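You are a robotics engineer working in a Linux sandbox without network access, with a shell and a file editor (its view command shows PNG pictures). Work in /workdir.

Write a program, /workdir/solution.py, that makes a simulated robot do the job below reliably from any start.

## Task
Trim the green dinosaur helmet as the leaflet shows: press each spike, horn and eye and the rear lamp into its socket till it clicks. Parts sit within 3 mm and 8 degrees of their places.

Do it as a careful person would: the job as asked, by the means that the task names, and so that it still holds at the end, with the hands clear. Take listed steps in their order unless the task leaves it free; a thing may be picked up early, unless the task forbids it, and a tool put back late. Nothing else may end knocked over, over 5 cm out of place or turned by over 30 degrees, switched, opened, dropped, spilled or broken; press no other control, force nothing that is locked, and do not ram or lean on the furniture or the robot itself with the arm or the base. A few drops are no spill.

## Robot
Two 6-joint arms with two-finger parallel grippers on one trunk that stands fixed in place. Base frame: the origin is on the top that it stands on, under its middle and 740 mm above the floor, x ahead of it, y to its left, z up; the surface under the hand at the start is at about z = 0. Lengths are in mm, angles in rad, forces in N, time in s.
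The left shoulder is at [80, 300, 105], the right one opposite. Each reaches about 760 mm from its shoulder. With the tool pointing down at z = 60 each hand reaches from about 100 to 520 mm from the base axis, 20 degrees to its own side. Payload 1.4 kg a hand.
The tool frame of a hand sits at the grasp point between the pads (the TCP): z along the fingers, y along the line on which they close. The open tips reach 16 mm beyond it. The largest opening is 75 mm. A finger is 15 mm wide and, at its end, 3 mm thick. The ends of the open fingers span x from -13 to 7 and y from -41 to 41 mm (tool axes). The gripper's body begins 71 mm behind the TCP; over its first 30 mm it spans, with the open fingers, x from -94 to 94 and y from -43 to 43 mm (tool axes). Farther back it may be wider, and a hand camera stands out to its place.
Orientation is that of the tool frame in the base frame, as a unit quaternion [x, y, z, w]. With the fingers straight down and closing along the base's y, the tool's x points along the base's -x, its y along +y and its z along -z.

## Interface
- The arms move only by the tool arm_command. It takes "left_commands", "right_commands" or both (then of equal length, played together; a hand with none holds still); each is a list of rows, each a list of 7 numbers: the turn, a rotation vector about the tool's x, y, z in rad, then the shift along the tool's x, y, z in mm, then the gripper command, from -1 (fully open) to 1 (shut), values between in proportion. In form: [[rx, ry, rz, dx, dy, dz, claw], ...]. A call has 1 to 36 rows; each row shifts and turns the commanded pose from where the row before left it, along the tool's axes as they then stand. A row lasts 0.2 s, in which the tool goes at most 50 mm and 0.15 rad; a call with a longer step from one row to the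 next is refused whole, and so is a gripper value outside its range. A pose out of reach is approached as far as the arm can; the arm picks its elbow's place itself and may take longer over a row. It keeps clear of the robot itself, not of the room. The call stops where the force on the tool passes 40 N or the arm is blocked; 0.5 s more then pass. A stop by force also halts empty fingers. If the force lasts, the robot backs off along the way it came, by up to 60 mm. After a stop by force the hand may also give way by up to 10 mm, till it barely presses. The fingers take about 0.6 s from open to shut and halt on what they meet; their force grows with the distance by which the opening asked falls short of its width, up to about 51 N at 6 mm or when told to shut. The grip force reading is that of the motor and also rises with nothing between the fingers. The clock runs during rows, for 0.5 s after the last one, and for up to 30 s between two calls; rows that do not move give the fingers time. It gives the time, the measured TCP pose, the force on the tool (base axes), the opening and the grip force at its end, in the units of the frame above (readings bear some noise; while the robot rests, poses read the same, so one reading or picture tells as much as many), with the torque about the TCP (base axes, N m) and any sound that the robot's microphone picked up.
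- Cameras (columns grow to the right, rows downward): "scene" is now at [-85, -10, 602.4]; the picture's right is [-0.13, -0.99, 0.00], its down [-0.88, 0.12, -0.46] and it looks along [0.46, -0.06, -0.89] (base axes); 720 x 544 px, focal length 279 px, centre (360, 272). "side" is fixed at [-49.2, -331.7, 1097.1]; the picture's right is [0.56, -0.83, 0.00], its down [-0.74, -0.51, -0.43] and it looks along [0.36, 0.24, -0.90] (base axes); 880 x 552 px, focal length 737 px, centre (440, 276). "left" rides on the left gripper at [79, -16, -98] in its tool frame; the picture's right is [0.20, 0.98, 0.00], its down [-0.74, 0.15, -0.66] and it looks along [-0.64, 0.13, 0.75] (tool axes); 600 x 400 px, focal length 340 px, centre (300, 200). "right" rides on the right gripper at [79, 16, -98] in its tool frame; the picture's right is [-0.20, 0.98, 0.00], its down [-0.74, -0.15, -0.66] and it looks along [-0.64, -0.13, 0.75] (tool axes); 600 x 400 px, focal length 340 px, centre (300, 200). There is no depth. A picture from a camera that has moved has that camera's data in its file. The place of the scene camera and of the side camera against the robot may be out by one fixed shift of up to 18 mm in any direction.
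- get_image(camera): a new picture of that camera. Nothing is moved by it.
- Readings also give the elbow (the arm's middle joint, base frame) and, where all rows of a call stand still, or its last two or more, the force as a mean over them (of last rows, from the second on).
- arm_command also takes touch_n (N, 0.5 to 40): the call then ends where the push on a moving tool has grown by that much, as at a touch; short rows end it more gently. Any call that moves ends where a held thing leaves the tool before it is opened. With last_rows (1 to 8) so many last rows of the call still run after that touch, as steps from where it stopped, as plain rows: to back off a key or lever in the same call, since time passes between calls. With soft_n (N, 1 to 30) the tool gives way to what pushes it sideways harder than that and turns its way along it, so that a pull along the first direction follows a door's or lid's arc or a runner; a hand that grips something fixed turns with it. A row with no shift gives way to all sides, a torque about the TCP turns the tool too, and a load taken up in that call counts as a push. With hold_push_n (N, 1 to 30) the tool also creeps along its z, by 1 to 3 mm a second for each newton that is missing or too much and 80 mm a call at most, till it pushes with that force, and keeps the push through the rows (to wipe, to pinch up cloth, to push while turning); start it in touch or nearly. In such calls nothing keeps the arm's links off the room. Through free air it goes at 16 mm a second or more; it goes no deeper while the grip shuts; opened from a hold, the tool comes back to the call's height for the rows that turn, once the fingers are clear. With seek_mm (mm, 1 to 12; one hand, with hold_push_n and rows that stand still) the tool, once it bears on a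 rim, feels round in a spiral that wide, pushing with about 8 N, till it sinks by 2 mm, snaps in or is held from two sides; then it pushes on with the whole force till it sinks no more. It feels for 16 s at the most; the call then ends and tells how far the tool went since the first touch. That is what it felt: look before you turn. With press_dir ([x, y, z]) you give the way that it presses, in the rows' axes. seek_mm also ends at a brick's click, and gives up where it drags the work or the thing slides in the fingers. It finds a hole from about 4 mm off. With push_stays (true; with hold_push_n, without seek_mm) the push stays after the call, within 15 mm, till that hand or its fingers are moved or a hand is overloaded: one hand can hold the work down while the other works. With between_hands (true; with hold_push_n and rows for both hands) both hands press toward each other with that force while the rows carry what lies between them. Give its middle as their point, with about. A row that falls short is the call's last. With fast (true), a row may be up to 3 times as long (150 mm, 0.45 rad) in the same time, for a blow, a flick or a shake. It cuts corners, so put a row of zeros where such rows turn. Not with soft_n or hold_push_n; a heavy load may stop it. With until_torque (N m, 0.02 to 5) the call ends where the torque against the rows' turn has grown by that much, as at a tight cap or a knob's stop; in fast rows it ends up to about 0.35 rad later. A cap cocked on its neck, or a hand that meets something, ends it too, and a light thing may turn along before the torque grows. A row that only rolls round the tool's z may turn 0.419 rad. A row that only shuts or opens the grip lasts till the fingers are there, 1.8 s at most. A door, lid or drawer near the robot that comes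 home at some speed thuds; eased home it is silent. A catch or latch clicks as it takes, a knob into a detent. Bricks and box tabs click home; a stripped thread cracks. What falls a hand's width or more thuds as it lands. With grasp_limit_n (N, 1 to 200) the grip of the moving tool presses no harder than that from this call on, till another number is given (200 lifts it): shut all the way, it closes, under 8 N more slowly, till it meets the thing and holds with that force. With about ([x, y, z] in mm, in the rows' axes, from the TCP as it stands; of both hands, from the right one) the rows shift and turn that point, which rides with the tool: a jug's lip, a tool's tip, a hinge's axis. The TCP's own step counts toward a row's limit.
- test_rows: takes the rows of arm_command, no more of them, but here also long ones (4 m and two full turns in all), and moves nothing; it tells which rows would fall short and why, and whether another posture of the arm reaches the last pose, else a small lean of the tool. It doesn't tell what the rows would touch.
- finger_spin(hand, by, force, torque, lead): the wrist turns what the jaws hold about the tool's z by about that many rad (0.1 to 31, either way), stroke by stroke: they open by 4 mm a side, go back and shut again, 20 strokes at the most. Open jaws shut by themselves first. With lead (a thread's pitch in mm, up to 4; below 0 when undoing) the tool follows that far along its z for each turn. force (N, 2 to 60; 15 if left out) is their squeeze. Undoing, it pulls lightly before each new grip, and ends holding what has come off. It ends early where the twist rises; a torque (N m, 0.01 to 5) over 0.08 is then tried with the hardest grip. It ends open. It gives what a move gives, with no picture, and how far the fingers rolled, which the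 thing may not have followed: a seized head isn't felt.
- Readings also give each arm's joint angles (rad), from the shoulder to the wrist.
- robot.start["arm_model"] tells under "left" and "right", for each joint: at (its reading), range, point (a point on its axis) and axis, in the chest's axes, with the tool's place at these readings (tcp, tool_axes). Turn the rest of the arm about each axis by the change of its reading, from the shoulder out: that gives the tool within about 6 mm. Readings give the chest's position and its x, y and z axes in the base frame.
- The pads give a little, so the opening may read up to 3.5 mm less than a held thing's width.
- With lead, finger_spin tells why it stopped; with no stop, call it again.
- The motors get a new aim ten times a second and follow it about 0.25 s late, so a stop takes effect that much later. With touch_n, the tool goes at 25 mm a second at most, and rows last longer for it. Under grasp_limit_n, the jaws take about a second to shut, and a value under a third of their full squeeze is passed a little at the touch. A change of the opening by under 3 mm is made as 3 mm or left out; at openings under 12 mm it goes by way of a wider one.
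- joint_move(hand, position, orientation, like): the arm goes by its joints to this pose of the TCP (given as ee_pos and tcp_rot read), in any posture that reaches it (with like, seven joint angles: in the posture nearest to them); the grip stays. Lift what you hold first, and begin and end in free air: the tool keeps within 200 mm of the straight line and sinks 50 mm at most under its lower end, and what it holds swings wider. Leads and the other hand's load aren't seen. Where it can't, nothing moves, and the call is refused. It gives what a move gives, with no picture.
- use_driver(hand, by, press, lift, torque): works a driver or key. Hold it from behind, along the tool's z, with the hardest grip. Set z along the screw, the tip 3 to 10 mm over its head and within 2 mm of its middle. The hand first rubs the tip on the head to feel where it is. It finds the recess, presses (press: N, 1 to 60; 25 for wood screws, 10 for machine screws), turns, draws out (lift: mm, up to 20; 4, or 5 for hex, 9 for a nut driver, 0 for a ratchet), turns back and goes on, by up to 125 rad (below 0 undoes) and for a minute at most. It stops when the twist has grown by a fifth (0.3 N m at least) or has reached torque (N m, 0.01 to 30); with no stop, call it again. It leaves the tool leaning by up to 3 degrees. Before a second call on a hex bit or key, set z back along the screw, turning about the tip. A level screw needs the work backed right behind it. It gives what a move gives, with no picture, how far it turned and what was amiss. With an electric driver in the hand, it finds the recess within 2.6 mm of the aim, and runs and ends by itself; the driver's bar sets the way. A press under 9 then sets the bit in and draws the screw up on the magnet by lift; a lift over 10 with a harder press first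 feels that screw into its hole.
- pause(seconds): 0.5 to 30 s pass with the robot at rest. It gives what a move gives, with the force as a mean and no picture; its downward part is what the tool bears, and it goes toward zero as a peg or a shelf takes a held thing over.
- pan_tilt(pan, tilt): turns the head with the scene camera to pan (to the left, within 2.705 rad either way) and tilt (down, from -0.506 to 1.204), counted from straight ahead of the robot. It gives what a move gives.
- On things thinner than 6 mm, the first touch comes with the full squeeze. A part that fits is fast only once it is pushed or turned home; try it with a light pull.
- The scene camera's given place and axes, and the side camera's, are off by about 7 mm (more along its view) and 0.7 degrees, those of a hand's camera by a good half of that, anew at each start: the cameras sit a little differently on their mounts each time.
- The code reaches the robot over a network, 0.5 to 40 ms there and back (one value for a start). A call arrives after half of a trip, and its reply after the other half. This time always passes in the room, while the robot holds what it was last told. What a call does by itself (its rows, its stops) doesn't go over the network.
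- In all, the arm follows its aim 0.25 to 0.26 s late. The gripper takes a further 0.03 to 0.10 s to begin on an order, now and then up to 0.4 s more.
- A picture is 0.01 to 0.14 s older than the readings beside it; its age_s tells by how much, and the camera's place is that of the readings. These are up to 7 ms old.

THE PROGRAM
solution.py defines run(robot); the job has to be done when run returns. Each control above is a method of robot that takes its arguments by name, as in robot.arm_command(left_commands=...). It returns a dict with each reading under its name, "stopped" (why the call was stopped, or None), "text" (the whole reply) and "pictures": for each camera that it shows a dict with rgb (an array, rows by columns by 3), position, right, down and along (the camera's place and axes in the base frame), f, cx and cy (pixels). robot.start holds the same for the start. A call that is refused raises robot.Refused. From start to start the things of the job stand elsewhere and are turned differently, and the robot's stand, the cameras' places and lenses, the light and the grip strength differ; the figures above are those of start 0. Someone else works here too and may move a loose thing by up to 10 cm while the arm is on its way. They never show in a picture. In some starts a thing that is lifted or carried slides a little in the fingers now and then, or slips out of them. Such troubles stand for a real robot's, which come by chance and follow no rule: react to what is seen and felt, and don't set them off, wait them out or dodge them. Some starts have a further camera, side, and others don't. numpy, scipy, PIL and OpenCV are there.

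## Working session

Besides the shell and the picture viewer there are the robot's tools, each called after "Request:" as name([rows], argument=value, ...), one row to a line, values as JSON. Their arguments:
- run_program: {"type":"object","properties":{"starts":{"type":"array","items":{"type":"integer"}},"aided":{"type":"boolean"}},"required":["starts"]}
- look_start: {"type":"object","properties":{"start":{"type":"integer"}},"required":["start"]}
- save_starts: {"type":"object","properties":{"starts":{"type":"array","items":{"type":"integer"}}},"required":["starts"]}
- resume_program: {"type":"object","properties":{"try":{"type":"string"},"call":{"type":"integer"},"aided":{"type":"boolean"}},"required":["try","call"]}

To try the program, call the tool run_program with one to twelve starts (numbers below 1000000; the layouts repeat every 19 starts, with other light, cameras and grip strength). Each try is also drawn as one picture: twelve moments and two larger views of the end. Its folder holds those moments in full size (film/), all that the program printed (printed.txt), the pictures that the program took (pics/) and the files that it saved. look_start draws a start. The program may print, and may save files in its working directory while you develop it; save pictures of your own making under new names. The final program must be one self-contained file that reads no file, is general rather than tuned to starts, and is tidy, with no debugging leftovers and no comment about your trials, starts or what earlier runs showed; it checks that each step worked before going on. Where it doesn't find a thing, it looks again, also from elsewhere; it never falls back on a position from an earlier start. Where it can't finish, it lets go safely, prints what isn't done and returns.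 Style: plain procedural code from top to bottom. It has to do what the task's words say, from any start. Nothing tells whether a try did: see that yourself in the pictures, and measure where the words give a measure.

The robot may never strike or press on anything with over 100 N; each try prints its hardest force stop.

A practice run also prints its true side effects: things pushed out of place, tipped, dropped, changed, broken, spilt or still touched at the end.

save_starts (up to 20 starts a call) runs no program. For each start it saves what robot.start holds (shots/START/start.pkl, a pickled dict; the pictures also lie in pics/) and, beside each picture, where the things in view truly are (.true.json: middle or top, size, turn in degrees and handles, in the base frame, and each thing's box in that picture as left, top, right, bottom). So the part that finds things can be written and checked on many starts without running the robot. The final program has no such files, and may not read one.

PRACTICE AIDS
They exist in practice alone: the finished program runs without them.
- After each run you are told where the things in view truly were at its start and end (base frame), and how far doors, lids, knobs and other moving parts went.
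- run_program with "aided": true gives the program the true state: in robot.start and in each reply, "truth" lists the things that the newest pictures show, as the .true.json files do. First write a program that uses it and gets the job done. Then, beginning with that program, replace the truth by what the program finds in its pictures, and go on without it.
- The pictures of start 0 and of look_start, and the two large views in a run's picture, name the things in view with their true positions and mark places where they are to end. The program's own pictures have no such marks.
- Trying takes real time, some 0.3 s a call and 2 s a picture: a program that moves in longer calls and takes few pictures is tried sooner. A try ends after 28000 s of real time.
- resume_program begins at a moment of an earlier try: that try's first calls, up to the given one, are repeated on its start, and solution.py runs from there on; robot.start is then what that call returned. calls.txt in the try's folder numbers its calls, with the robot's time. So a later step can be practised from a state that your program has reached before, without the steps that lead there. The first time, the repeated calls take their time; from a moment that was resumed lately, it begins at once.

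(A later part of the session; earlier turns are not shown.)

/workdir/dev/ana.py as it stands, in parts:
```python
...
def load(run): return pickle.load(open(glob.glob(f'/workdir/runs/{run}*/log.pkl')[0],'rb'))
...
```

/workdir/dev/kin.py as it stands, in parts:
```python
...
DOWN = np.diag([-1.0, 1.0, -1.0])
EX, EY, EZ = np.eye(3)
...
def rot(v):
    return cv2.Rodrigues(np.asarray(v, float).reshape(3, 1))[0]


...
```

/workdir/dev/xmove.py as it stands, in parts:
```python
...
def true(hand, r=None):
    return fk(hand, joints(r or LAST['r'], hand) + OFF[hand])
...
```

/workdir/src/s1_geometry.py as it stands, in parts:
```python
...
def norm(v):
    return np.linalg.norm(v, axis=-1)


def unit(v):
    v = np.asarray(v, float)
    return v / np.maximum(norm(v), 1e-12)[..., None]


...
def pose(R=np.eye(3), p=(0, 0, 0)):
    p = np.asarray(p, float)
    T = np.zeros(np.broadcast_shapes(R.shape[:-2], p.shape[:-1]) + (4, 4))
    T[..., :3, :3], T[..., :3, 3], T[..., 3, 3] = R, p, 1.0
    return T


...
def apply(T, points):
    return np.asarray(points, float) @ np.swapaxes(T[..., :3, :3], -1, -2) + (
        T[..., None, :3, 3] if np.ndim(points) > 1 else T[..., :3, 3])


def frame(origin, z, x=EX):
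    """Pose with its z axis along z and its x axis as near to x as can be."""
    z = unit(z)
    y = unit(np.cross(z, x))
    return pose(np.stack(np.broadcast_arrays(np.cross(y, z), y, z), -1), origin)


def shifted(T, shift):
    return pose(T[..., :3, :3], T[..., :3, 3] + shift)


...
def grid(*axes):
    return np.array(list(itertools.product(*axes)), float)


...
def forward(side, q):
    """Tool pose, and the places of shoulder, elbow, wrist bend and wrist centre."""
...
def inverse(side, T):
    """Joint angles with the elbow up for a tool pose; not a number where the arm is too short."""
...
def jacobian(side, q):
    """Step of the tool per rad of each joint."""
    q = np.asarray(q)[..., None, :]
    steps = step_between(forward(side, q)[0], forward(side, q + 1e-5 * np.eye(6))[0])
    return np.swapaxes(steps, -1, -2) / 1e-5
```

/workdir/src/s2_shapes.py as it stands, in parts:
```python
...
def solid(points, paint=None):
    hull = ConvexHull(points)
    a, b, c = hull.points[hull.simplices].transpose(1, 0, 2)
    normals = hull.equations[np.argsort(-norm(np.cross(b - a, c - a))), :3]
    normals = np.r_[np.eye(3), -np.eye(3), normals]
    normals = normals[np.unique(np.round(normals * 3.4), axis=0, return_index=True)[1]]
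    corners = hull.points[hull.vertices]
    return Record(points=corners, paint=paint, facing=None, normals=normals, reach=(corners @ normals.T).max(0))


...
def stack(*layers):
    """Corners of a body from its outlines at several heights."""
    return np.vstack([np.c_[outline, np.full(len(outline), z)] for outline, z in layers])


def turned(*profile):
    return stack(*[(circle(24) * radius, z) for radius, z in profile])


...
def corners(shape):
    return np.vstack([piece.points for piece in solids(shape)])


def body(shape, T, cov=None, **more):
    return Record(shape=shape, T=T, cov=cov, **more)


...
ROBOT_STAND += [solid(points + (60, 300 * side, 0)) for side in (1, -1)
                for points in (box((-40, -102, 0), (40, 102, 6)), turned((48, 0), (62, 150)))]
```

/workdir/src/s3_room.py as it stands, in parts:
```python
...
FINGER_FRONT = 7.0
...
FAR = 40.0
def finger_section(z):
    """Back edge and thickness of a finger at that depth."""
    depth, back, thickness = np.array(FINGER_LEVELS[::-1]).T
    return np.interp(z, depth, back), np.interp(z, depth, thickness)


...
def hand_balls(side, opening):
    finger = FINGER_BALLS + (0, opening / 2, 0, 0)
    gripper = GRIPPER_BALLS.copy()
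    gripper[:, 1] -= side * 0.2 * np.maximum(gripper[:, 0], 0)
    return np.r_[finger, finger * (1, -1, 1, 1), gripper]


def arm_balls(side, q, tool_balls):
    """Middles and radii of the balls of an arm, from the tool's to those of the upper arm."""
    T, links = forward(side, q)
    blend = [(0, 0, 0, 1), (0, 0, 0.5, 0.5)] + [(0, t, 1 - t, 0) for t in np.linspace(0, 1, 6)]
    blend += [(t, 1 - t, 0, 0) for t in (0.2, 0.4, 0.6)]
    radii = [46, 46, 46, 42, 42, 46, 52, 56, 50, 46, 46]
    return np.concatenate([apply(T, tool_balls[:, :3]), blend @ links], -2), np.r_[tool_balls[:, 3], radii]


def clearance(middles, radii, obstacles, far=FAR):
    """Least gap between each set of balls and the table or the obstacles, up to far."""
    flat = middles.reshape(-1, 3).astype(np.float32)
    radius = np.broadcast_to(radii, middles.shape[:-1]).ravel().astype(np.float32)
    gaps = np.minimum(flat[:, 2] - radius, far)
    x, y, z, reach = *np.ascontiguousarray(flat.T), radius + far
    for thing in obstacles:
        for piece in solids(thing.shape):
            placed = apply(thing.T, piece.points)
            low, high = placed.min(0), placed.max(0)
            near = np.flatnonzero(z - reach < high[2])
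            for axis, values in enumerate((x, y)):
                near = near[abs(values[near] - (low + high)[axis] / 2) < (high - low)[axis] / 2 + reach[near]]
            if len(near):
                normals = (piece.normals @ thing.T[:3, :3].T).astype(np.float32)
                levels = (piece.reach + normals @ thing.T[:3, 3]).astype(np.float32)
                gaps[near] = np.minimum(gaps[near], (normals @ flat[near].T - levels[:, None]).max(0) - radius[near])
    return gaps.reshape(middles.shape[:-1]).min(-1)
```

```bash
cd /workdir/src
cat > s5_plan.py <<'EOF'


# ---------------------------------------------------------------- grips and regrips
# A grip is a tool pose in the part's frame. A station is a place where a part rests between two grips.

JOINT_STIFFNESS = np.array([80.0, 80.0, 80.0, 40.0, 10.0, 10.0]) * 1000
FINGER_GAP, HOVER, PUSH = 3.5, 24.0, 22.0


def grips_of(kind):
    """Grips all round the closing axis; a positive pitch swings the camera toward the peg."""
    pitches = np.radians(np.r_[np.arange(-60, 61, 5), np.arange(70, 300, 10)])
    poses, widths, costs, pitch_of, firm = [], [], [], [], []
    for (axis, width, face), pitch in itertools.product(kind.pinches, pitches):
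        about_peg = pose(rot(EZ, np.pi / 2 * axis[0]))
        R = rot(EY, -pitch) @ DOWN
        points = np.insert(face, 1, 0, axis=1)
        local = (points - points.mean(0)) @ R
        for depth in np.arange(2, 24, 2.5):
            options = []
            for aside in np.arange(-8, 7, 2):
                x, _, z = (local + (aside, 0, depth)).T
                inside = (z < 15) & (x < FINGER_FRONT - 0.5) & (x > np.maximum(finger_section(z)[0], -13) + 0.5)
                share = inside.sum() / min(len(face), 48)
                if share > 0.5:
                    options.append((2.5 * max(1 - share, 0) + abs(face[inside, 0].mean()) / 5 + abs(aside) / 50, aside))
            if options:
                cost, aside = min(options)
                poses.append(about_peg @ pose(R, points.mean(0) - R @ (aside, 0, depth)))
                widths.append(width)
                costs.append(cost)
                pitch_of.append(pitch)
                firm.append(len(face) > 30 or kind.round)
    return Record(T=np.array(poses), width=np.array(widths), cost=np.array(costs), pitch=np.array(pitch_of),
                  firm=np.array(firm))


def symmetries(kind):
    count = 24 if kind.round else 2
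    return pose(rot(EZ, np.arange(count) * 2 * np.pi / count))


def resting(kind, R, place):
    """Pose of a part that rests in that attitude on a level surface, its middle over the place."""
    middle = R @ (0, 0, (kind.height - PEG) / 2)
    lowest = (corners(kind.shape) @ np.swapaxes(R, -1, -2))[..., 2].min(-1)
    return pose(R, place - np.stack([middle[..., 0], middle[..., 1], lowest], -1))


def joint_margin(arm, q):
    q = q - arm.errors[:6]
    return np.nan_to_num(np.minimum(q - JOINT_LOW, JOINT_HIGH - q).min(-1), nan=-1.0)


def push_angles(arm, q, point, force):
    """How far the joints have to be asked beyond q to press at that point with that force."""
    moment = np.cross(point - forward(arm.side, q)[0][..., :3, 3], force)
    wrench = np.concatenate([moment, np.broadcast_to(force, moment.shape)], -1)
    return (wrench[..., None, :] @ jacobian(arm.side, q))[..., 0, :] / JOINT_STIFFNESS


def station_costs(arm, grips, chosen, stations, obstacles, pressing=False):
    """Cost of each chosen grip at each station and in each of its equivalent poses; infinite where it can't be."""
    poses, up = np.array([s.poses for s in stations]), np.array([s.up for s in stations])
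    costs = np.full((len(stations), len(grips.T), poses.shape[1]), np.inf)
    tools = poses[:, None] @ grips.T[chosen][None, :, None]
    heights = tools[..., 2, :] @ np.array([(84, 0, -105, 1), (-82, 0, -60, 1), (1.5, 0, 15, 1)]).T
    index = np.argwhere((heights > (21, 15, 1)).all(-1) & (tools[..., 2, 2] < 0.2))
    tools = tools[tuple(index.T)]
    index[:, 1] = np.flatnonzero(chosen)[index[:, 1]]
    q = np.stack([inverse(arm.side, tools), inverse(arm.side, shifted(tools, HOVER * up[index[:, 0]]))], 1)
    margin = joint_margin(arm, q).min(1)
    for width in np.unique(grips.width):
        keep = np.flatnonzero((margin > 0.03) & (grips.width[index[:, 1]] == width))
        balls = hand_balls(arm.side, width + 2 * FINGER_GAP)
        gap = clearance(*arm_balls(arm.side, q[keep, 0], balls), obstacles, far=6.0)
        keep, gap = keep[gap > 0], gap[gap > 0]
        gap = np.minimum(gap, clearance(*arm_balls(arm.side, q[keep, 1], balls), obstacles, far=6.0))
        keep, gap = keep[gap > 0], gap[gap > 0]
        slack = margin[keep]
        if pressing and len(keep):
            seat = poses[index[keep, 0], 0, :3, 3]
            pressed = q[keep, 0] + push_angles(arm, q[keep, 0], seat, -PUSH * up[index[keep, 0]])
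            slack = np.minimum(slack, joint_margin(arm, pressed) + 0.03)
        cost = 0.8 * (1 - gap / 6) ** 2 + 1.5 * np.maximum(1 - slack / 0.2, 0) ** 2 + 0.3 * abs(q[keep, 0, 4] - np.pi / 2) ** 2
        cost += np.maximum(1.0 - q[keep, 0, 2], 0)
        costs[tuple(index[keep].T)] = np.where(slack > 0.02, cost, np.inf)
    return costs


def station(kind, T, role, up=EZ, toll=0.0):
    return Record(poses=T @ symmetries(kind), up=up, role=role, toll=toll)


def hole_stations(cell, part):
    """The free large holes of the trays, with the part turned in several ways."""
    others = [p.T[:3, 3] for p in cell.parts if p is not part] + [(1e4, 0, 0)]
    yaws = [0.0] if part.kind.round else np.arange(12) * np.pi / 12
    holes = [apply(tray.T, hole) for tray in cell.trays for hole in tray.holes]
    return [station(part.kind, pose(rot(EZ, yaw), hole), 'hole', toll=2.0)
            for hole in holes if norm(others - hole).min() > 35 for yaw in yaws]


def table_stations(cell, part, obstacles):
    """Open spots on the table, with the part lying in several directions."""
    spots = grid(np.arange(140, 520, 20), np.arange(-640, 420, 20), (0,))
    room = clearance(spots[:, None] + 150 * EZ * np.array([[0.8]]), 0.0, [], far=150)
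    room = np.min([clearance(spots[:, None] + (0, 0, z), 0.0, obstacles, far=120, table=False) for z in (8, 150)], 0)
    chosen = []
    for favourite in [(190, 0), (190, -140), (200, 130), (330, 300), (500, 100), (230, -560), (480, -100)]:
        best = np.argmax(np.minimum(room, 90) - 0.25 * norm(spots[:, :2] - favourite))
        if room[best] > 50 and best not in chosen:
            chosen.append(best)
    return [station(part.kind, resting(part.kind, rot(EZ, yaw) @ part.kind.lying, spots[k]), 'table',
                    toll=4.0 if part.kind.round else 2.5) for k in chosen for yaw in np.arange(12) * np.pi / 6]


def plan_transfer(cell, part, socket):
    """The first leg of the cheapest way to bring the part into the socket, through as many regrips as needed."""
    kind, grips = part.kind, part.kind.grips
    obstacles = surroundings(cell, without=part)
    everything = np.ones(len(grips.T), bool)
    ends = [station(kind, part.T, 'start'), station(kind, socket, 'socket', up=socket[:3, 2])]
    first = np.array([station_costs(arm, grips, everything, ends[:1], obstacles)[0] for arm in cell.arms])
    last = np.array([station_costs(arm, grips, grips.firm, ends[1:], obstacles, True)[0] for arm in cell.arms])
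    last += (0.6 * (grips.pitch - 0.45) ** 2 + grips.cost)[:, None]
    ahead, between, costs = last.min(-1), [], np.zeros((2, 0) + first.shape[1:])
    legs = [(ahead, None)]
    for more in (None, hole_stations, table_stations):
        if more is not None:
            new = more(cell, part) if more is hole_stations else more(cell, part, obstacles)
            if not new:
                continue
            useful = everything if more is table_stations else abs(grips.pitch) < 1.1
            costs = np.concatenate([costs, [station_costs(arm, grips, useful, new, obstacles) for arm in cell.arms]], 1)
            between += new
        best, onward = costs.min(-1), last.min(-1)
        target = np.full(onward.shape, -1)
        for _ in range(3 if between else 0):
            remaining = (best + (onward + grips.cost)[:, None]).min((0, 2)) + [s.toll for s in between]
            through = best + remaining[:, None]
            better = through.min(1) < onward
            onward, target = np.where(better, through.min(1), onward), np.where(better, through.argmin(1), target)
        total = first.min(-1) + grips.cost + onward
        if total.min() < (3.0, 7.0, np.inf)[(more is not None) + (more is table_stations)]:
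            a, g = np.unravel_index(total.argmin(), total.shape)
            goal = ends[1] if target[a, g] < 0 else between[target[a, g]]
            goal_costs = last[a, g] if target[a, g] < 0 else costs[a, target[a, g], g]
            return Record(arm=cell.arms[a], grip=grips.T[g], width=grips.width[g], cost=total.min(), pitch=grips.pitch[g],
                          start=ends[0].poses[first[a, g].argmin()], goal=goal.poses[goal_costs.argmin()],
                          role=goal.role, up=goal.up)
    return None


def surroundings(cell, without=None):
    return [thing for thing in cell.fixtures + cell.parts if thing is not without]
EOF
python - <<'EOF'
import re
s=open('/workdir/src/s3_room.py').read()
s=s.replace("def clearance(middles, radii, obstacles, far=FAR):","def clearance(middles, radii, obstacles, far=FAR, table=True):").replace("gaps = np.minimum(flat[:, 2] - radius, far)","gaps = np.minimum(flat[:, 2] - radius if table else np.full(len(flat), far), far)")
open('/workdir/src/s3_room.py','w').write(s)
EOF
cat > /workdir/dev/lib.py <<'EOF'
import glob,sys,pickle,json,time
for _f in sorted(glob.glob('/workdir/src/s[0-9]*.py')):
    exec(compile(open(_f).read(),_f,'exec'))
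np.set_printoptions(precision=2,suppress=True,linewidth=200)
def truth_of(s):
    out={}
    for f in glob.glob(f'/workdir/shots/{s}/pics/*.true.json'):
        d=json.load(open(f))
        for t in (d if isinstance(d,list) else d['things']): out[(t['name'],tuple(t['centre']))]=t
    return list(out.values())
KIND={'tall spike':TALL,'medium spike':MEDIUM,'small spike':SMALL,'dinosaur horn':HORN,'dinosaur eye':EYE,'rear lamp':LAMP}
EOF
cd /workdir/dev; cat > plan1.py <<'EOF'
from lib import *
for k in KINDS:
    k.grips=grips_of(k); print(k.name,len(k.grips.T))
    k.lying={'horn':k.rests[2],'eye':rot(EY,np.radians(93)),'lamp':rot(EY,np.pi/2)}.get(k.name,k.rests[0])
def make(s,rng):
    tr=truth_of(s);h=[t for t in tr if 'helmet' in t['name']][0];lf=[t for t in tr if 'leaf' in t['name']][0]
    H=pose(p=(*h['centre'][:2],0))
    trays=[body(TRAY,H@pose(p=(0,y,0)),holes=[]) for y in (270,-270)]
    trays[0].holes=[(37.5,-70,18),(-37.5,0,18),(-37.5,70,18),(37.5,70,18)];trays[1].holes=[(37.5,70,18),(-37.5,70,18),(-37.5,-70,18)]
    cell=Record(helmet=body(HELMET,H),trays=trays,parts=[],arms=[Record(name=n,side=sd,errors=np.r_[rng.normal(0,.035,6),np.zeros(12)]) for n,sd in SIDES.items()])
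    cell.fixtures=[cell.helmet,body(PLATE+POSTS,H),*trays,body(LEAFLET,pose(rot(EZ,np.radians(lf['yaw']+90)),(*lf['centre'][:2],0))),body(ROBOT_STAND,np.eye(4))]
    for t in tr:
        if t['name'] not in KIND: continue
        k=KIND[t['name']];tl=np.radians(t['tilt']);top=t['foot_top_z'][1]-t['foot_top_z'][0]
        if k is TALL: T=pose(p=(*t['centre'][:2],18))
        else:
            if k.round: R=rot(EY,tl)
            elif k is LAMP: R=rot(EY,tl) if 80<t['tilt']<100 and top<30 else rot(EX,tl)
            else: R=k.rests[0] if top<14 else k.rests[1]
            best=None
            for tr_ in range(30):
                T=resting(k,rot(EZ,rng.uniform(0,6.28))@R,np.array([*t['centre'][:2],0]))
                c=clearance(apply(T,corners(k.shape))[None],0.,cell.fixtures+cell.parts,table=False)[0]
                if best is None or c>best[0]: best=(c,T)
                if c>1: break
            T=best[1]
        cell.parts.append(body(k.shape,T,kind=k,seated=False,tilt=t['tilt']))
    return cell
if __name__=='__main__':
  for s in map(int,sys.argv[1:]):
    rng=np.random.default_rng(s);cell=make(s,rng);print('start',s,cell.helmet.T[:2,3],len(cell.parts))
    for j,(k,S) in enumerate(STEPS):
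        S=cell.helmet.T@S;t0=time.time()
        c=[(plan_transfer(cell,p,S),p) for p in cell.parts if p.kind is k and not p.seated]
        if not c: print('  missing',k.name);continue
        leg,p=min(c,key=lambda a:a[0].cost if a[0] else 1e9);txt=f'  {k.name:13s}{p.T[:2,3].round()} t{p.tilt:3d} '
        for n in range(5):
            if leg is None: txt+=' FAIL';break
            txt+=f'| {leg.cost:.1f} {leg.arm.name[0]} w{leg.width:.0f} p{np.degrees(leg.pitch):.0f} {leg.role} '+(str(leg.goal[:2,3].round()) if leg.role!='socket' else '')
            p.T=leg.goal
            if leg.role=='socket': break
            leg=plan_transfer(cell,p,S)
        p.T=S;p.seated=True;print(txt,f'{time.time()-t0:.1f}s')
EOF
OMP_NUM_THREADS=1 timeout 500 python plan1.py 0 3 11
```

```text
tall spike 702
medium spike 694
small spike 650
horn 270
eye 272
lamp 576
start 0 [ 370. -120.] 11
  tall spike   [ 333. -460.] t  0 | 0.1 r w12 p20 socket  0.1s
  tall spike   [408.  80.] t  0 | 2.5 l w28 p25 hole [408.  80.]| 0.4 r w12 p50 socket  1.3s
  medium spike [240. 167.] t 90 | 9.0 l w28 p260 table [150. -94.]| 4.3 r w28 p55 hole [ 408. -320.]| 0.1 r w12 p10 socket  4.0s
  medium spike [ 481. -415.] t 90 | 10.3 r w28 p130 table [ 210. -554.]| 4.6 r w28 p55 hole [ 408. -320.]| 0.4 r w12 p40 socket  2.8s
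  small spike  [215.  57.] t 90 | 4.9 r w28 p-45 hole [ 332. -460.]| 0.2 r w12 p5 socket  2.4s
  small spike  [ 342. -536.] t 90 | 10.1 r w28 p100 table [ 206. -556.]| 5.6 r w28 p55 hole [ 332. -460.]| 0.8 r w12 p55 socket  2.5s
  horn         [351. 320.] t  0 | 0.3 l w19 p35 socket  0.3s
  horn         [ 410. -592.] t 90 | 2.9 r w19 p-45 socket  0.1s
  eye          [460. 160.] t  0 | 0.4 l w27 p25 socket  0.4s
  eye          [ 198. -202.] t  0 | 0.8 r w27 p-25 socket  0.2s
  lamp         [585.   2.] t  0  FAIL 1.3s
start 3 [ 320. -170.] 11
  tall spike   [ 283. -510.] t  0 | 0.1 r w12 p20 socket  0.1s
  tall spike   [358.  30.] t  0 | 0.3 r w12 p40 socket  0.0s
  medium spike [ 156. -236.] t 90 | 4.4 r w28 p55 hole [ 358. -370.]| 0.2 r w12 p5 socket  2.9s
  medium spike [190.  12.] t 90 | 8.9 l w28 p260 table [320. 289.]| 4.4 l w28 p55 hole [282. 100.]| 0.2 r w12 p30 socket  2.9s
  small spike  [ 367. -306.] t 90 | 10.5 r w28 p290 table [ 228. -640.]| 5.4 r w28 p55 hole [ 358. -370.]| 0.9 r w12 p-15 socket  4.0s
  small spike  [218.  52.] t 90 | 9.4 l w28 p260 table [320. 292.]| 4.9 l w28 p55 hole [282. 100.]| 0.3 r w12 p45 socket  3.2s
  horn         [ 161. -473.] t  0 | 0.5 r w19 p35 socket  0.3s
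  horn         [536.  80.] t  0 | 1.7 r w19 p45 socket  0.1s
  eye          [ 90. -53.] t  0 | 0.3 l w27 p10 socket  0.5s
  eye          [ 282. -315.] t  0 | 1.3 r w27 p-20 socket  0.1s
  lamp         [394. -32.] t  0 | 10.5 l w42 p45 hole [282. 100.]| 6.7 r w42 p55 table [ 224. -640.]| 2.2 r w42 p60 socket  4.0s
start 11 [ 320. -170.] 11
  tall spike   [ 283. -510.] t  0 | 0.1 r w12 p20 socket  0.1s
  tall spike   [358.  30.] t  0 | 0.3 r w12 p40 socket  0.0s
  medium spike [ 395. -315.] t 90 | 9.3 r w28 p100 table [ 150. -514.]| 4.5 r w28 p55 hole [ 358. -370.]| 0.2 r w12 p5 socket  3.9s
  medium spike [442. 120.] t 90 | 9.6 l w28 p110 table [320. 289.]| 4.6 l w28 p55 hole [282. 100.]| 0.3 r w12 p35 socket  2.7s
  small spike  [ 355. -612.] t 90 | 6.2 r w28 p-45 hole [ 282. -370.]| 0.9 r w12 p-15 socket  2.1s
  small spike  [186.  31.] t 90 | 5.7 l w28 p-45 hole [282. 100.]| 0.6 r w12 p45 socket  1.0s
  horn         [319. -22.] t  0 | 0.4 l w19 p35 socket  0.3s
  horn         [ 141. -286.] t  0 | 1.0 r w19 p-20 socket  0.1s
  eye          [219. 230.] t  0 | 0.3 l w27 p10 socket  0.4s
  eye          [ 222. -593.] t  0 | 0.9 r w27 p-20 socket  0.1s
  lamp         [255. -33.] t 90 | 5.3 r w42 p90 table [ 224. -640.]| 2.2 r w42 p60 socket  1.2s
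```

```bash
cd /workdir/dev; cat > plan2.py <<'EOF'
from plan1 import *
for s in range(19):
    rng=np.random.default_rng(s);cell=make(s,rng)
    for a in cell.arms: a.errors[:]=0
    lf=cell.fixtures[4].T[:2,3]-cell.helmet.T[:2,3]
    cell.parts=[];out=''
    for j,(k,S) in enumerate(STEPS):
        S=cell.helmet.T@S;g=k.grips
        if j in (5,10):
            for a in cell.arms:
                c=station_costs(a,g,g.firm,[station(k,S,'socket',up=S[:3,2])],surroundings(cell),True)[0].min(-1)+g.cost
                for w in np.unique(g.width):
                    m=np.isfinite(c)&(g.width==w)
                    if m.any(): out+=f' {k.name[:2]} {a.name[0]} w{w:.0f} {np.unique(np.degrees(g.pitch[m]).round()).astype(int).tolist()} {c[m].min():.1f};'
        cell.parts.append(body(k.shape,S,kind=k))
    print(s,cell.helmet.T[:2,3],lf,out.replace(', ',','))
EOF
OMP_NUM_THREADS=1 timeout 500 python plan2.py
```

```text
tall spike 702
medium spike 694
small spike 650
horn 270
eye 272
lamp 576
0 [ 370. -120.] [ 273. -247.]  sm r w12 [55,60,70] 0.4;
1 [ 370. -120.] [ 260. -251.]  sm r w12 [55,60,70] 0.4;
2 [ 370. -170.] [ 245. -276.]  sm r w12 [50,55,60,70] 0.4;
3 [ 320. -170.] [ 233. -347.]  sm r w12 [40,45,50,55,60,70] 0.1; la r w42 [60] 1.2;
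4 [ 370. -170.] [ 244. -377.]  sm r w12 [50,55,60,70] 0.4;
5 [ 370. -170.] [ 269. -243.]  sm r w12 [50,55,60,70] 0.4;
6 [ 270. -170.] [ 260. -304.]  sm r w12 [35,40,45,50,55,60,70] 0.1; la r w42 [50,55,60] 0.5;
7 [ 370. -219.] [ 240. -357.]  sm r w12 [45,50,55,60,70] 0.2; la l w22 [80,90] 1.3;
8 [ 270. -120.] [ 270. -295.]  sm r w12 [40,45,50,55,60,70] 0.1; la r w42 [55,60] 0.6;
9 [ 370. -120.] [ 239. -349.]  sm r w12 [55,60,70] 0.4;
10 [ 370. -220.] [ 269. -247.]  sm r w12 [45,50,55,60,70] 0.2; la l w22 [80,90] 1.3;
11 [ 320. -170.] [ 273. -295.]  sm r w12 [40,45,50,55,60,70] 0.1; la r w42 [60] 1.2;
12 [ 370. -120.] [ 279. -173.]  sm r w12 [55,60,70] 0.4;
13 [ 370. -120.] [ 281. -334.]  sm r w12 [55,60,70] 0.4;
14 [ 370. -120.] [ 242. -360.]  sm r w12 [55,60,70] 0.4;
15 [ 370. -220.] [ 276. -301.]  sm r w12 [45,50,55,60,70] 0.2; la l w22 [80,90] 1.3;
16 [ 370. -170.] [ 259. -279.]  sm r w12 [50,55,60,70] 0.4;
17 [ 370. -120.] [ 265. -317.]  sm r w12 [55,60,70] 0.4;
18 [ 370. -220.] [ 248. -316.]  sm r w12 [45,50,55,60,70] 0.2; la l w22 [80,90] 1.3;
```

```bash
cd /workdir/dev; cat > plan3.py <<'EOF'
from plan1 import *
for s in (0,2,18):
    rng=np.random.default_rng(s);cell=make(s,rng)
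    for a in cell.arms: a.errors[:]=0
    cell.parts=[body(k.shape,cell.helmet.T@S,kind=k) for k,S in STEPS[:-1]]
    S=cell.helmet.T@STEPS[-1][1];g=LAMP.grips;obs=surroundings(cell);names=['helmet','plate','tray','tray','leaf','stand']+[p.kind.name for p in cell.parts]
    print('start',s)
    for a in cell.arms:
      for w in (42,22):
        for sy in symmetries(LAMP):
          for p in np.unique(g.pitch):
            idx=np.flatnonzero((g.pitch==p)&(g.width==w)&(g.cost<1));best=None
            for i in idx:
                T=S@sy@g.T[i];q=inverse(a.side,T)
                if joint_margin(a,q)<-.0: continue
                qh=inverse(a.side,shifted(T,24*S[:3,2]));qp=q+push_angles(a,q,S[:3,3],-22*S[:3,2])
                m,r=arm_balls(a.side,q,hand_balls(a.side,w+7));c=clearance(m[None],r,obs)[0]
                if best is None or c>best[0]: best=(c,i,q,qh,qp,m,r)
            if best and best[0]>-12:
                c,i,q,qh,qp,m,r=best;cs=np.array([clearance(m[:,None],r[:,None],[o],table=False) for o in obs]);o,b=np.unravel_index(cs.argmin(),cs.shape)
                print(a.name,w,round(np.degrees(p)),'q',q,'margins %.2f %.2f %.2f'%(joint_margin(a,q),joint_margin(a,qh),joint_margin(a,qp)),'clear %.1f'%c,names[o],b)
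EOF
OMP_NUM_THREADS=1 timeout 500 python plan3.py | tail -n +7
```

```text
start 0
left 22 70 q [0.51 1.07 0.79 0.47 0.33 0.17] margins 0.29 -1.00 0.24 clear 0.1 helmet 0
left 22 80 q [ 0.52  0.9   1.3  -0.34  0.4   0.61] margins 0.36 0.35 0.16 clear -7.3 stand 89
left 22 90 q [ 0.52  0.88  1.52 -0.83  0.52  0.87] margins 0.48 0.47 0.20 clear -8.9 stand 89
right 42 70 q [0.43 0.53 1.2  1.09 1.72 0.41] margins 0.44 0.33 0.33 clear -10.8 tall spike 78
right 42 80 q [0.46 0.37 1.5  0.79 1.8  0.41] margins 0.74 0.66 0.63 clear -11.2 tall spike 78
start 2
left 22 70 q [0.58 1.24 0.48 0.49 0.38 0.3 ] margins 0.35 -1.00 0.25 clear -0.5 helmet 0
left 22 80 q [ 0.58  1.    1.12 -0.29  0.46  0.65] margins 0.43 0.41 0.21 clear -0.1 helmet 0
left 22 90 q [ 0.6   0.97  1.34 -0.74  0.6   0.87] margins 0.56 0.54 0.27 clear -2.0 stand 89
right 42 60 q [0.3  0.63 1.04 1.3  1.62 0.3 ] margins 0.24 0.09 0.14 clear -5.7 stand 89
right 42 70 q [0.32 0.44 1.33 1.04 1.68 0.3 ] margins 0.50 0.40 0.39 clear -10.8 tall spike 78
right 42 80 q [0.35 0.29 1.61 0.74 1.74 0.3 ] margins 0.80 0.72 0.68 clear -11.2 tall spike 78
start 18
left 22 80 q [ 0.65  1.16  0.83 -0.19  0.53  0.68] margins 0.49 0.47 0.26 clear 0.6 helmet 0
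left 22 90 q [ 0.66  1.08  1.13 -0.64  0.66  0.87] margins 0.63 0.61 0.33 clear 0.4 helmet 0
right 42 55 q [0.18 0.68 0.98 1.39 1.59 0.18] margins 0.14 -0.03 0.05 clear -8.6 stand 89
right 42 60 q [0.19 0.58 1.11 1.28 1.6  0.19] margins 0.26 0.12 0.15 clear -2.5 stand 89
right 42 70 q [0.2  0.38 1.41 1.   1.64 0.19] margins 0.54 0.44 0.42 clear -10.8 tall spike 78
right 42 80 q [0.22 0.23 1.69 0.71 1.68 0.19] margins 0.83 0.75 0.70 clear -11.2 tall spike 78
```

```bash
cd /workdir; python - <<'EOF'
def sub(f,a,b):
    s=open(f).read(); assert a in s,(f,a); open(f,'w').write(s.replace(a,b))
sub('src/s3_room.py',"for t in (0.2, 0.4, 0.6)]\n    radii = [46, 46, 46, 42, 42, 46, 52, 56, 50, 46, 46]","for t in (0.2, 0.42)]\n    radii = [46, 46, 46, 42, 42, 46, 52, 56, 50, 46]")
sub('src/s2_shapes.py',"turned((48, 0), (62, 150))","turned((48, 0), (58, 135))")
sub('src/s2_shapes.py',"normals = np.r_[np.eye(3), -np.eye(3), normals]","normals = np.r_[normals, unit(np.delete(grid(*[(-1, 0, 1)] * 3), 13, 0))]")
sub('src/s5_plan.py',"np.arange(-60, 61, 5), np.arange(70, 300, 10)","np.arange(-60, 91, 5), np.arange(100, 300, 10)")
sub('src/s5_plan.py',"rot(EZ, yaw) @ part.kind.lying, spots[k]), 'table',\n                    toll=4.0 if part.kind.round else 2.5) for k in chosen for yaw in np.arange(12) * np.pi / 6]","rot(EZ, yaw) @ R, spots[k]), 'table',\n                    toll=4.0 if part.kind.round else 2.5)\n            for k in chosen for R in part.kind.lying for yaw in np.arange(12) * np.pi / 6]")
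sub('dev/plan1.py',"k.lying={'horn':k.rests[2],'eye':rot(EY,np.radians(93)),'lamp':rot(EY,np.pi/2)}.get(k.name,k.rests[0])","k.lying={'horn':[k.rests[2]],'eye':[rot(EY,np.radians(93))],'lamp':[rot(EY,np.pi/2),rot(EX,np.pi/2)]}.get(k.name,k.rests[:1])")
EOF
cd dev; OMP_NUM_THREADS=1 timeout 500 python plan3.py | tail -n +7;  OMP_NUM_THREADS=1 timeout 500 python plan2.py | tail -n +7 | head -9
```

```text
start 0
left 22 70 q [0.51 1.07 0.79 0.47 0.33 0.17] margins 0.29 -1.00 0.24 clear 0.1 helmet 0
left 22 75 q [0.51 0.95 1.11 0.03 0.35 0.4 ] margins 0.31 0.30 0.18 clear 0.5 helmet 0
left 22 80 q [ 0.5   0.89  1.32 -0.33  0.38  0.59] margins 0.34 0.33 0.14 clear 0.6 helmet 0
left 22 85 q [ 0.5   0.87  1.45 -0.62  0.43  0.75] margins 0.40 0.38 0.14 clear 0.7 helmet 0
left 22 90 q [ 0.51  0.87  1.54 -0.84  0.51  0.87] margins 0.47 0.45 0.18 clear 0.4 helmet 0
right 42 60 q [0.41 0.75 0.83 1.4  1.64 0.4 ] margins 0.13 -1.00 0.04 clear 2.6 tall spike 78
right 42 65 q [0.42 0.64 1.02 1.25 1.68 0.4 ] margins 0.29 0.14 0.18 clear 0.8 tall spike 78
right 42 70 q [0.43 0.53 1.2  1.09 1.72 0.41] margins 0.44 0.33 0.33 clear -7.8 tall spike 78
right 42 75 q [0.45 0.44 1.37 0.93 1.76 0.41] margins 0.61 0.52 0.50 clear -11.2 tall spike 78
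right 42 80 q [0.46 0.37 1.5  0.79 1.8  0.41] margins 0.74 0.66 0.63 clear -11.2 tall spike 78
start 2
left 22 70 q [0.58 1.24 0.48 0.49 0.38 0.3 ] margins 0.35 -1.00 0.25 clear -0.5 helmet 0
left 22 75 q [0.58 1.08 0.88 0.04 0.42 0.49] margins 0.38 0.37 0.22 clear 0.5 helmet 0
left 22 80 q [ 0.58  1.    1.12 -0.3   0.46  0.65] margins 0.42 0.40 0.20 clear 0.6 helmet 0
left 22 85 q [ 0.58  0.97  1.27 -0.55  0.52  0.77] margins 0.48 0.46 0.21 clear 0.7 helmet 0
left 22 90 q [ 0.59  0.96  1.37 -0.75  0.59  0.87] margins 0.55 0.53 0.26 clear 0.4 helmet 0
right 42 55 q [0.29 0.77 0.8  1.49 1.6  0.29] margins 0.05 -1.00 -0.05 clear 2.7 helmet 30
right 42 60 q [0.3  0.64 1.01 1.32 1.62 0.3 ] margins 0.21 0.06 0.11 clear 2.6 tall spike 78
right 42 65 q [0.31 0.54 1.16 1.18 1.65 0.3 ] margins 0.35 0.23 0.25 clear 0.8 tall spike 78
right 42 70 q [0.32 0.44 1.33 1.04 1.68 0.3 ] margins 0.50 0.40 0.39 clear -7.8 tall spike 78
right 42 75 q [0.33 0.36 1.49 0.87 1.71 0.31] margins 0.66 0.58 0.55 clear -11.2 tall spike 78
right 42 80 q [0.35 0.29 1.61 0.74 1.74 0.3 ] margins 0.80 0.72 0.68 clear -11.2 tall spike 78
start 18
left 22 80 q [ 0.65  1.16  0.83 -0.19  0.53  0.68] margins 0.49 0.47 0.26 clear 0.6 helmet 0
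left 22 85 q [ 0.65  1.1   1.01 -0.44  0.59  0.79] margins 0.55 0.53 0.28 clear 0.7 helmet 0
left 22 90 q [ 0.66  1.08  1.13 -0.64  0.66  0.87] margins 0.63 0.61 0.33 clear 0.4 helmet 0
right 42 55 q [0.18 0.69 0.93 1.43 1.59 0.18] margins 0.10 -0.09 0.00 clear 2.7 helmet 0
right 42 60 q [0.19 0.58 1.11 1.28 1.6  0.19] margins 0.26 0.12 0.15 clear 2.6 tall spike 78
right 42 65 q [0.19 0.48 1.25 1.14 1.62 0.19] margins 0.39 0.28 0.28 clear 0.8 tall spike 78
right 42 70 q [0.2  0.38 1.41 1.   1.64 0.19] margins 0.54 0.44 0.42 clear -7.8 tall spike 78
right 42 75 q [0.21 0.31 1.57 0.84 1.66 0.19] margins 0.70 0.61 0.58 clear -11.2 tall spike 78
right 42 80 q [0.22 0.23 1.69 0.71 1.68 0.19] margins 0.83 0.75 0.70 clear -11.2 tall spike 78
0 [ 370. -120.] [ 273. -247.]  sm r w12 [50,55,60,65,70] 0.2; la l w22 [75,80,85,90] 1.2; la r w42 [65] 1.2;
1 [ 370. -120.] [ 260. -251.]  sm r w12 [50,55,60,65,70] 0.2; la l w22 [75,80,85,90] 1.2; la r w42 [65] 1.2;
2 [ 370. -170.] [ 245. -276.]  sm r w12 [45,50,55,60,65,70] 0.2; la l w22 [75,80,85,90] 1.3; la r w42 [60,65] 1.1;
3 [ 320. -170.] [ 233. -347.]  sm r w12 [40,45,50,55,60,65,70] 0.1; la l w22 [70,75,80,85,90] 1.2; la r w42 [55,60,65] 0.6;
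4 [ 370. -170.] [ 244. -377.]  sm r w12 [45,50,55,60,65,70] 0.2; la l w22 [75,80,85,90] 1.3; la r w42 [60,65] 1.1;
5 [ 370. -170.] [ 269. -243.]  sm r w12 [45,50,55,60,65,70] 0.2; la l w22 [75,80,85,90] 1.3; la r w42 [60,65] 1.1;
6 [ 270. -170.] [ 260. -304.]  sm r w12 [35,40,45,50,55,60,65,70] 0.1; la l w22 [60,65,70,75,80,85,90] 1.1; la r w42 [50,55,60,65] 0.5;
7 [ 370. -219.] [ 240. -357.]  sm r w12 [45,50,55,60,65,70] 0.2; la l w22 [80,85,90] 1.3; la r w42 [60,65] 0.8;
8 [ 270. -120.] [ 270. -295.]  sm r w12 [40,45,50,55,60,65,70] 0.1; la l w22 [60,65,70,75,80,85,90] 1.2; la r w42 [50,55,60,65] 0.6;
```

```bash
cd /workdir/dev; export OMP_NUM_THREADS=1; (timeout 560 python plan1.py 0 1 2 3 4 5 6 7 8 > /tmp/p1.txt &  timeout 560 python plan1.py 9 10 11 12 13 14 15 16 17 18 > /tmp/p2.txt; wait); cat /tmp/p1.txt /tmp/p2.txt | grep -E "start|FAIL|lamp|missing|t1[0-9][0-9]|eye.*t 9|\|.*\|.*\|.*\|"; cat /tmp/p1.txt /tmp/p2.txt | grep -o "|" | wc -l
```

```text
lamp 614
start 0 [ 370. -120.] 11
  lamp         [585.   2.] t  0 | 5.0 l w22 p50 table [202. 123.]| 1.8 l w22 p75 socket  2.5s
start 1 [ 370. -120.] 10
  missing medium spike
  small spike  [ 377. -269.] t 90  FAIL 1.2s
  lamp         [115. -43.] t  0 | 7.8 l w42 p50 table [204. 120.]| 2.4 r w42 p65 socket  2.5s
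start 2 [ 370. -170.] 11
  small spike  [ 488. -365.] t 90  FAIL 1.5s
  lamp         [504. 190.] t  0 | 7.0 l w22 p45 table [320. 296.]| 1.9 l w22 p75 socket  2.4s
start 3 [ 320. -170.] 11
  lamp         [394. -32.] t  0 | 6.3 r w42 p5 hole [ 282. -510.]| 3.1 r w42 p55 socket  4.0s
start 4 [ 370. -170.] 11
  eye          [ 511. -534.] t102 | 2.7 r w27 p-55 socket  0.2s
  lamp         [590. -16.] t  0 | 6.5 r w22 p45 table [204. 120.]| 1.9 l w22 p75 socket  3.6s
start 5 [ 370. -170.] 11
  small spike  [315. 229.] t 90  FAIL 3.1s
  small spike  [ 327. -565.] t 90  FAIL 1.4s
  eye          [ 354. -303.] t177 | 6.1 r w27 p230 table [196. 120.]| 0.8 l w27 p70 socket  5.7s
  lamp         [595. 173.] t  0 | 4.8 l w22 p50 table [202. 123.]| 1.9 l w22 p75 socket  3.0s
start 6 [ 270. -170.] 11
  small spike  [ 273. -311.] t 90  FAIL 2.4s
  lamp         [382. 162.] t 90 | 5.2 r w42 p-55 table [ 223. -638.]| 1.4 r w42 p55 socket  3.4s
start 7 [ 370. -219.] 11
  medium spike [ 456. -439.] t 90  FAIL 4.5s
  medium spike [420. -77.] t 90  FAIL 2.2s
  lamp         [318. 223.] t  0 | 5.3 l w22 p50 table [320. 304.]| 2.2 l w22 p90 socket  2.5s
start 8 [ 270. -120.] 11
  small spike  [ 286. -271.] t 90  FAIL 2.0s
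  lamp         [284.  26.] t 94 | 4.4 l w22 p120 table [140. 124.]| 1.7 l w22 p70 socket  2.4s
lamp 614
start 9 [ 370. -120.] 11
  small spike  [ 326. -258.] t 90  FAIL 1.3s
  horn         [ 189. -189.] t102 | 1.7 r w19 p70 socket  0.1s
  lamp         [521. 217.] t  0 | 6.9 l w22 p45 table [320. 356.]| 1.9 l w22 p75 socket  2.6s
start 10 [ 370. -220.] 10
  missing medium spike
  small spike  [ 351. -356.] t 90  FAIL 1.4s
  lamp         [165. 193.] t  0 | 5.1 r w22 p50 table [143. -98.]| 2.2 l w22 p90 socket  3.4s
start 11 [ 320. -170.] 11
  lamp         [255. -33.] t 90 | 4.4 r w42 p90 table [ 183. -618.]| 1.5 r w42 p60 socket  3.2s
start 12 [ 370. -120.] 10
  medium spike [ 463. -307.] t 90  FAIL 1.5s
  small spike  [404.  27.] t 90  FAIL 1.5s
  missing horn
  eye          [450. 277.] t 96 | 5.0 l w27 p100 table [180. 144.]| 0.8 l w27 p70 socket  5.3s
  lamp         [271.  80.] t  0 | 4.8 r w22 p50 table [204. 120.]| 1.9 l w22 p75 socket  2.8s
start 13 [ 370. -120.] 11
  horn         [ 372. -267.] t 90  FAIL 3.6s
  lamp         [121.  99.] t  0 | 4.9 l w22 p50 table [202. 123.]| 1.9 l w22 p75 socket  3.4s
start 14 [ 370. -120.] 11
  medium spike [555.  16.] t 90  FAIL 1.3s
  eye          [ 263. -314.] t 96 | 0.7 r w27 p70 socket  0.7s
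  lamp         [181.   3.] t  0 | 4.7 l w22 p50 table [322. 357.]| 1.8 l w22 p75 socket  3.4s
start 15 [ 370. -220.] 11
  lamp         [432. -80.] t 28 | 8.7 r w22 p-30 hole [ 332. -560.]| 5.6 r w22 p-40 table [182.   3.]| 2.2 l w22 p90 socket  5.2s
start 16 [ 370. -170.] 11
  eye          [254.  21.] t180 | 5.6 r w27 p230 table [176.  22.]| 0.7 r w27 p70 socket  9.7s
  eye          [ 492. -525.] t180 | 5.9 r w27 p230 table [196. 120.]| 0.8 l w27 p70 socket  4.8s
  lamp         [529. 154.] t  0 | 4.8 l w22 p50 table [202. 123.]| 1.9 l w22 p75 socket  2.8s
start 17 [ 370. -120.] 11
  medium spike [ 223. -292.] t120  FAIL 1.6s
  eye          [252.  65.] t180 | 5.7 l w27 p230 table [198. 116.]| 0.8 l w27 p70 socket  5.3s
  lamp         [414. 273.] t 28 | 4.5 l w22 p65 table [196. 120.]| 1.8 l w22 p75 socket  2.6s
start 18 [ 370. -220.] 11
  lamp         [170.  46.] t  0 | 5.1 l w22 p50 table [320. 304.]| 2.2 l w22 p90 socket  2.5s
308
```

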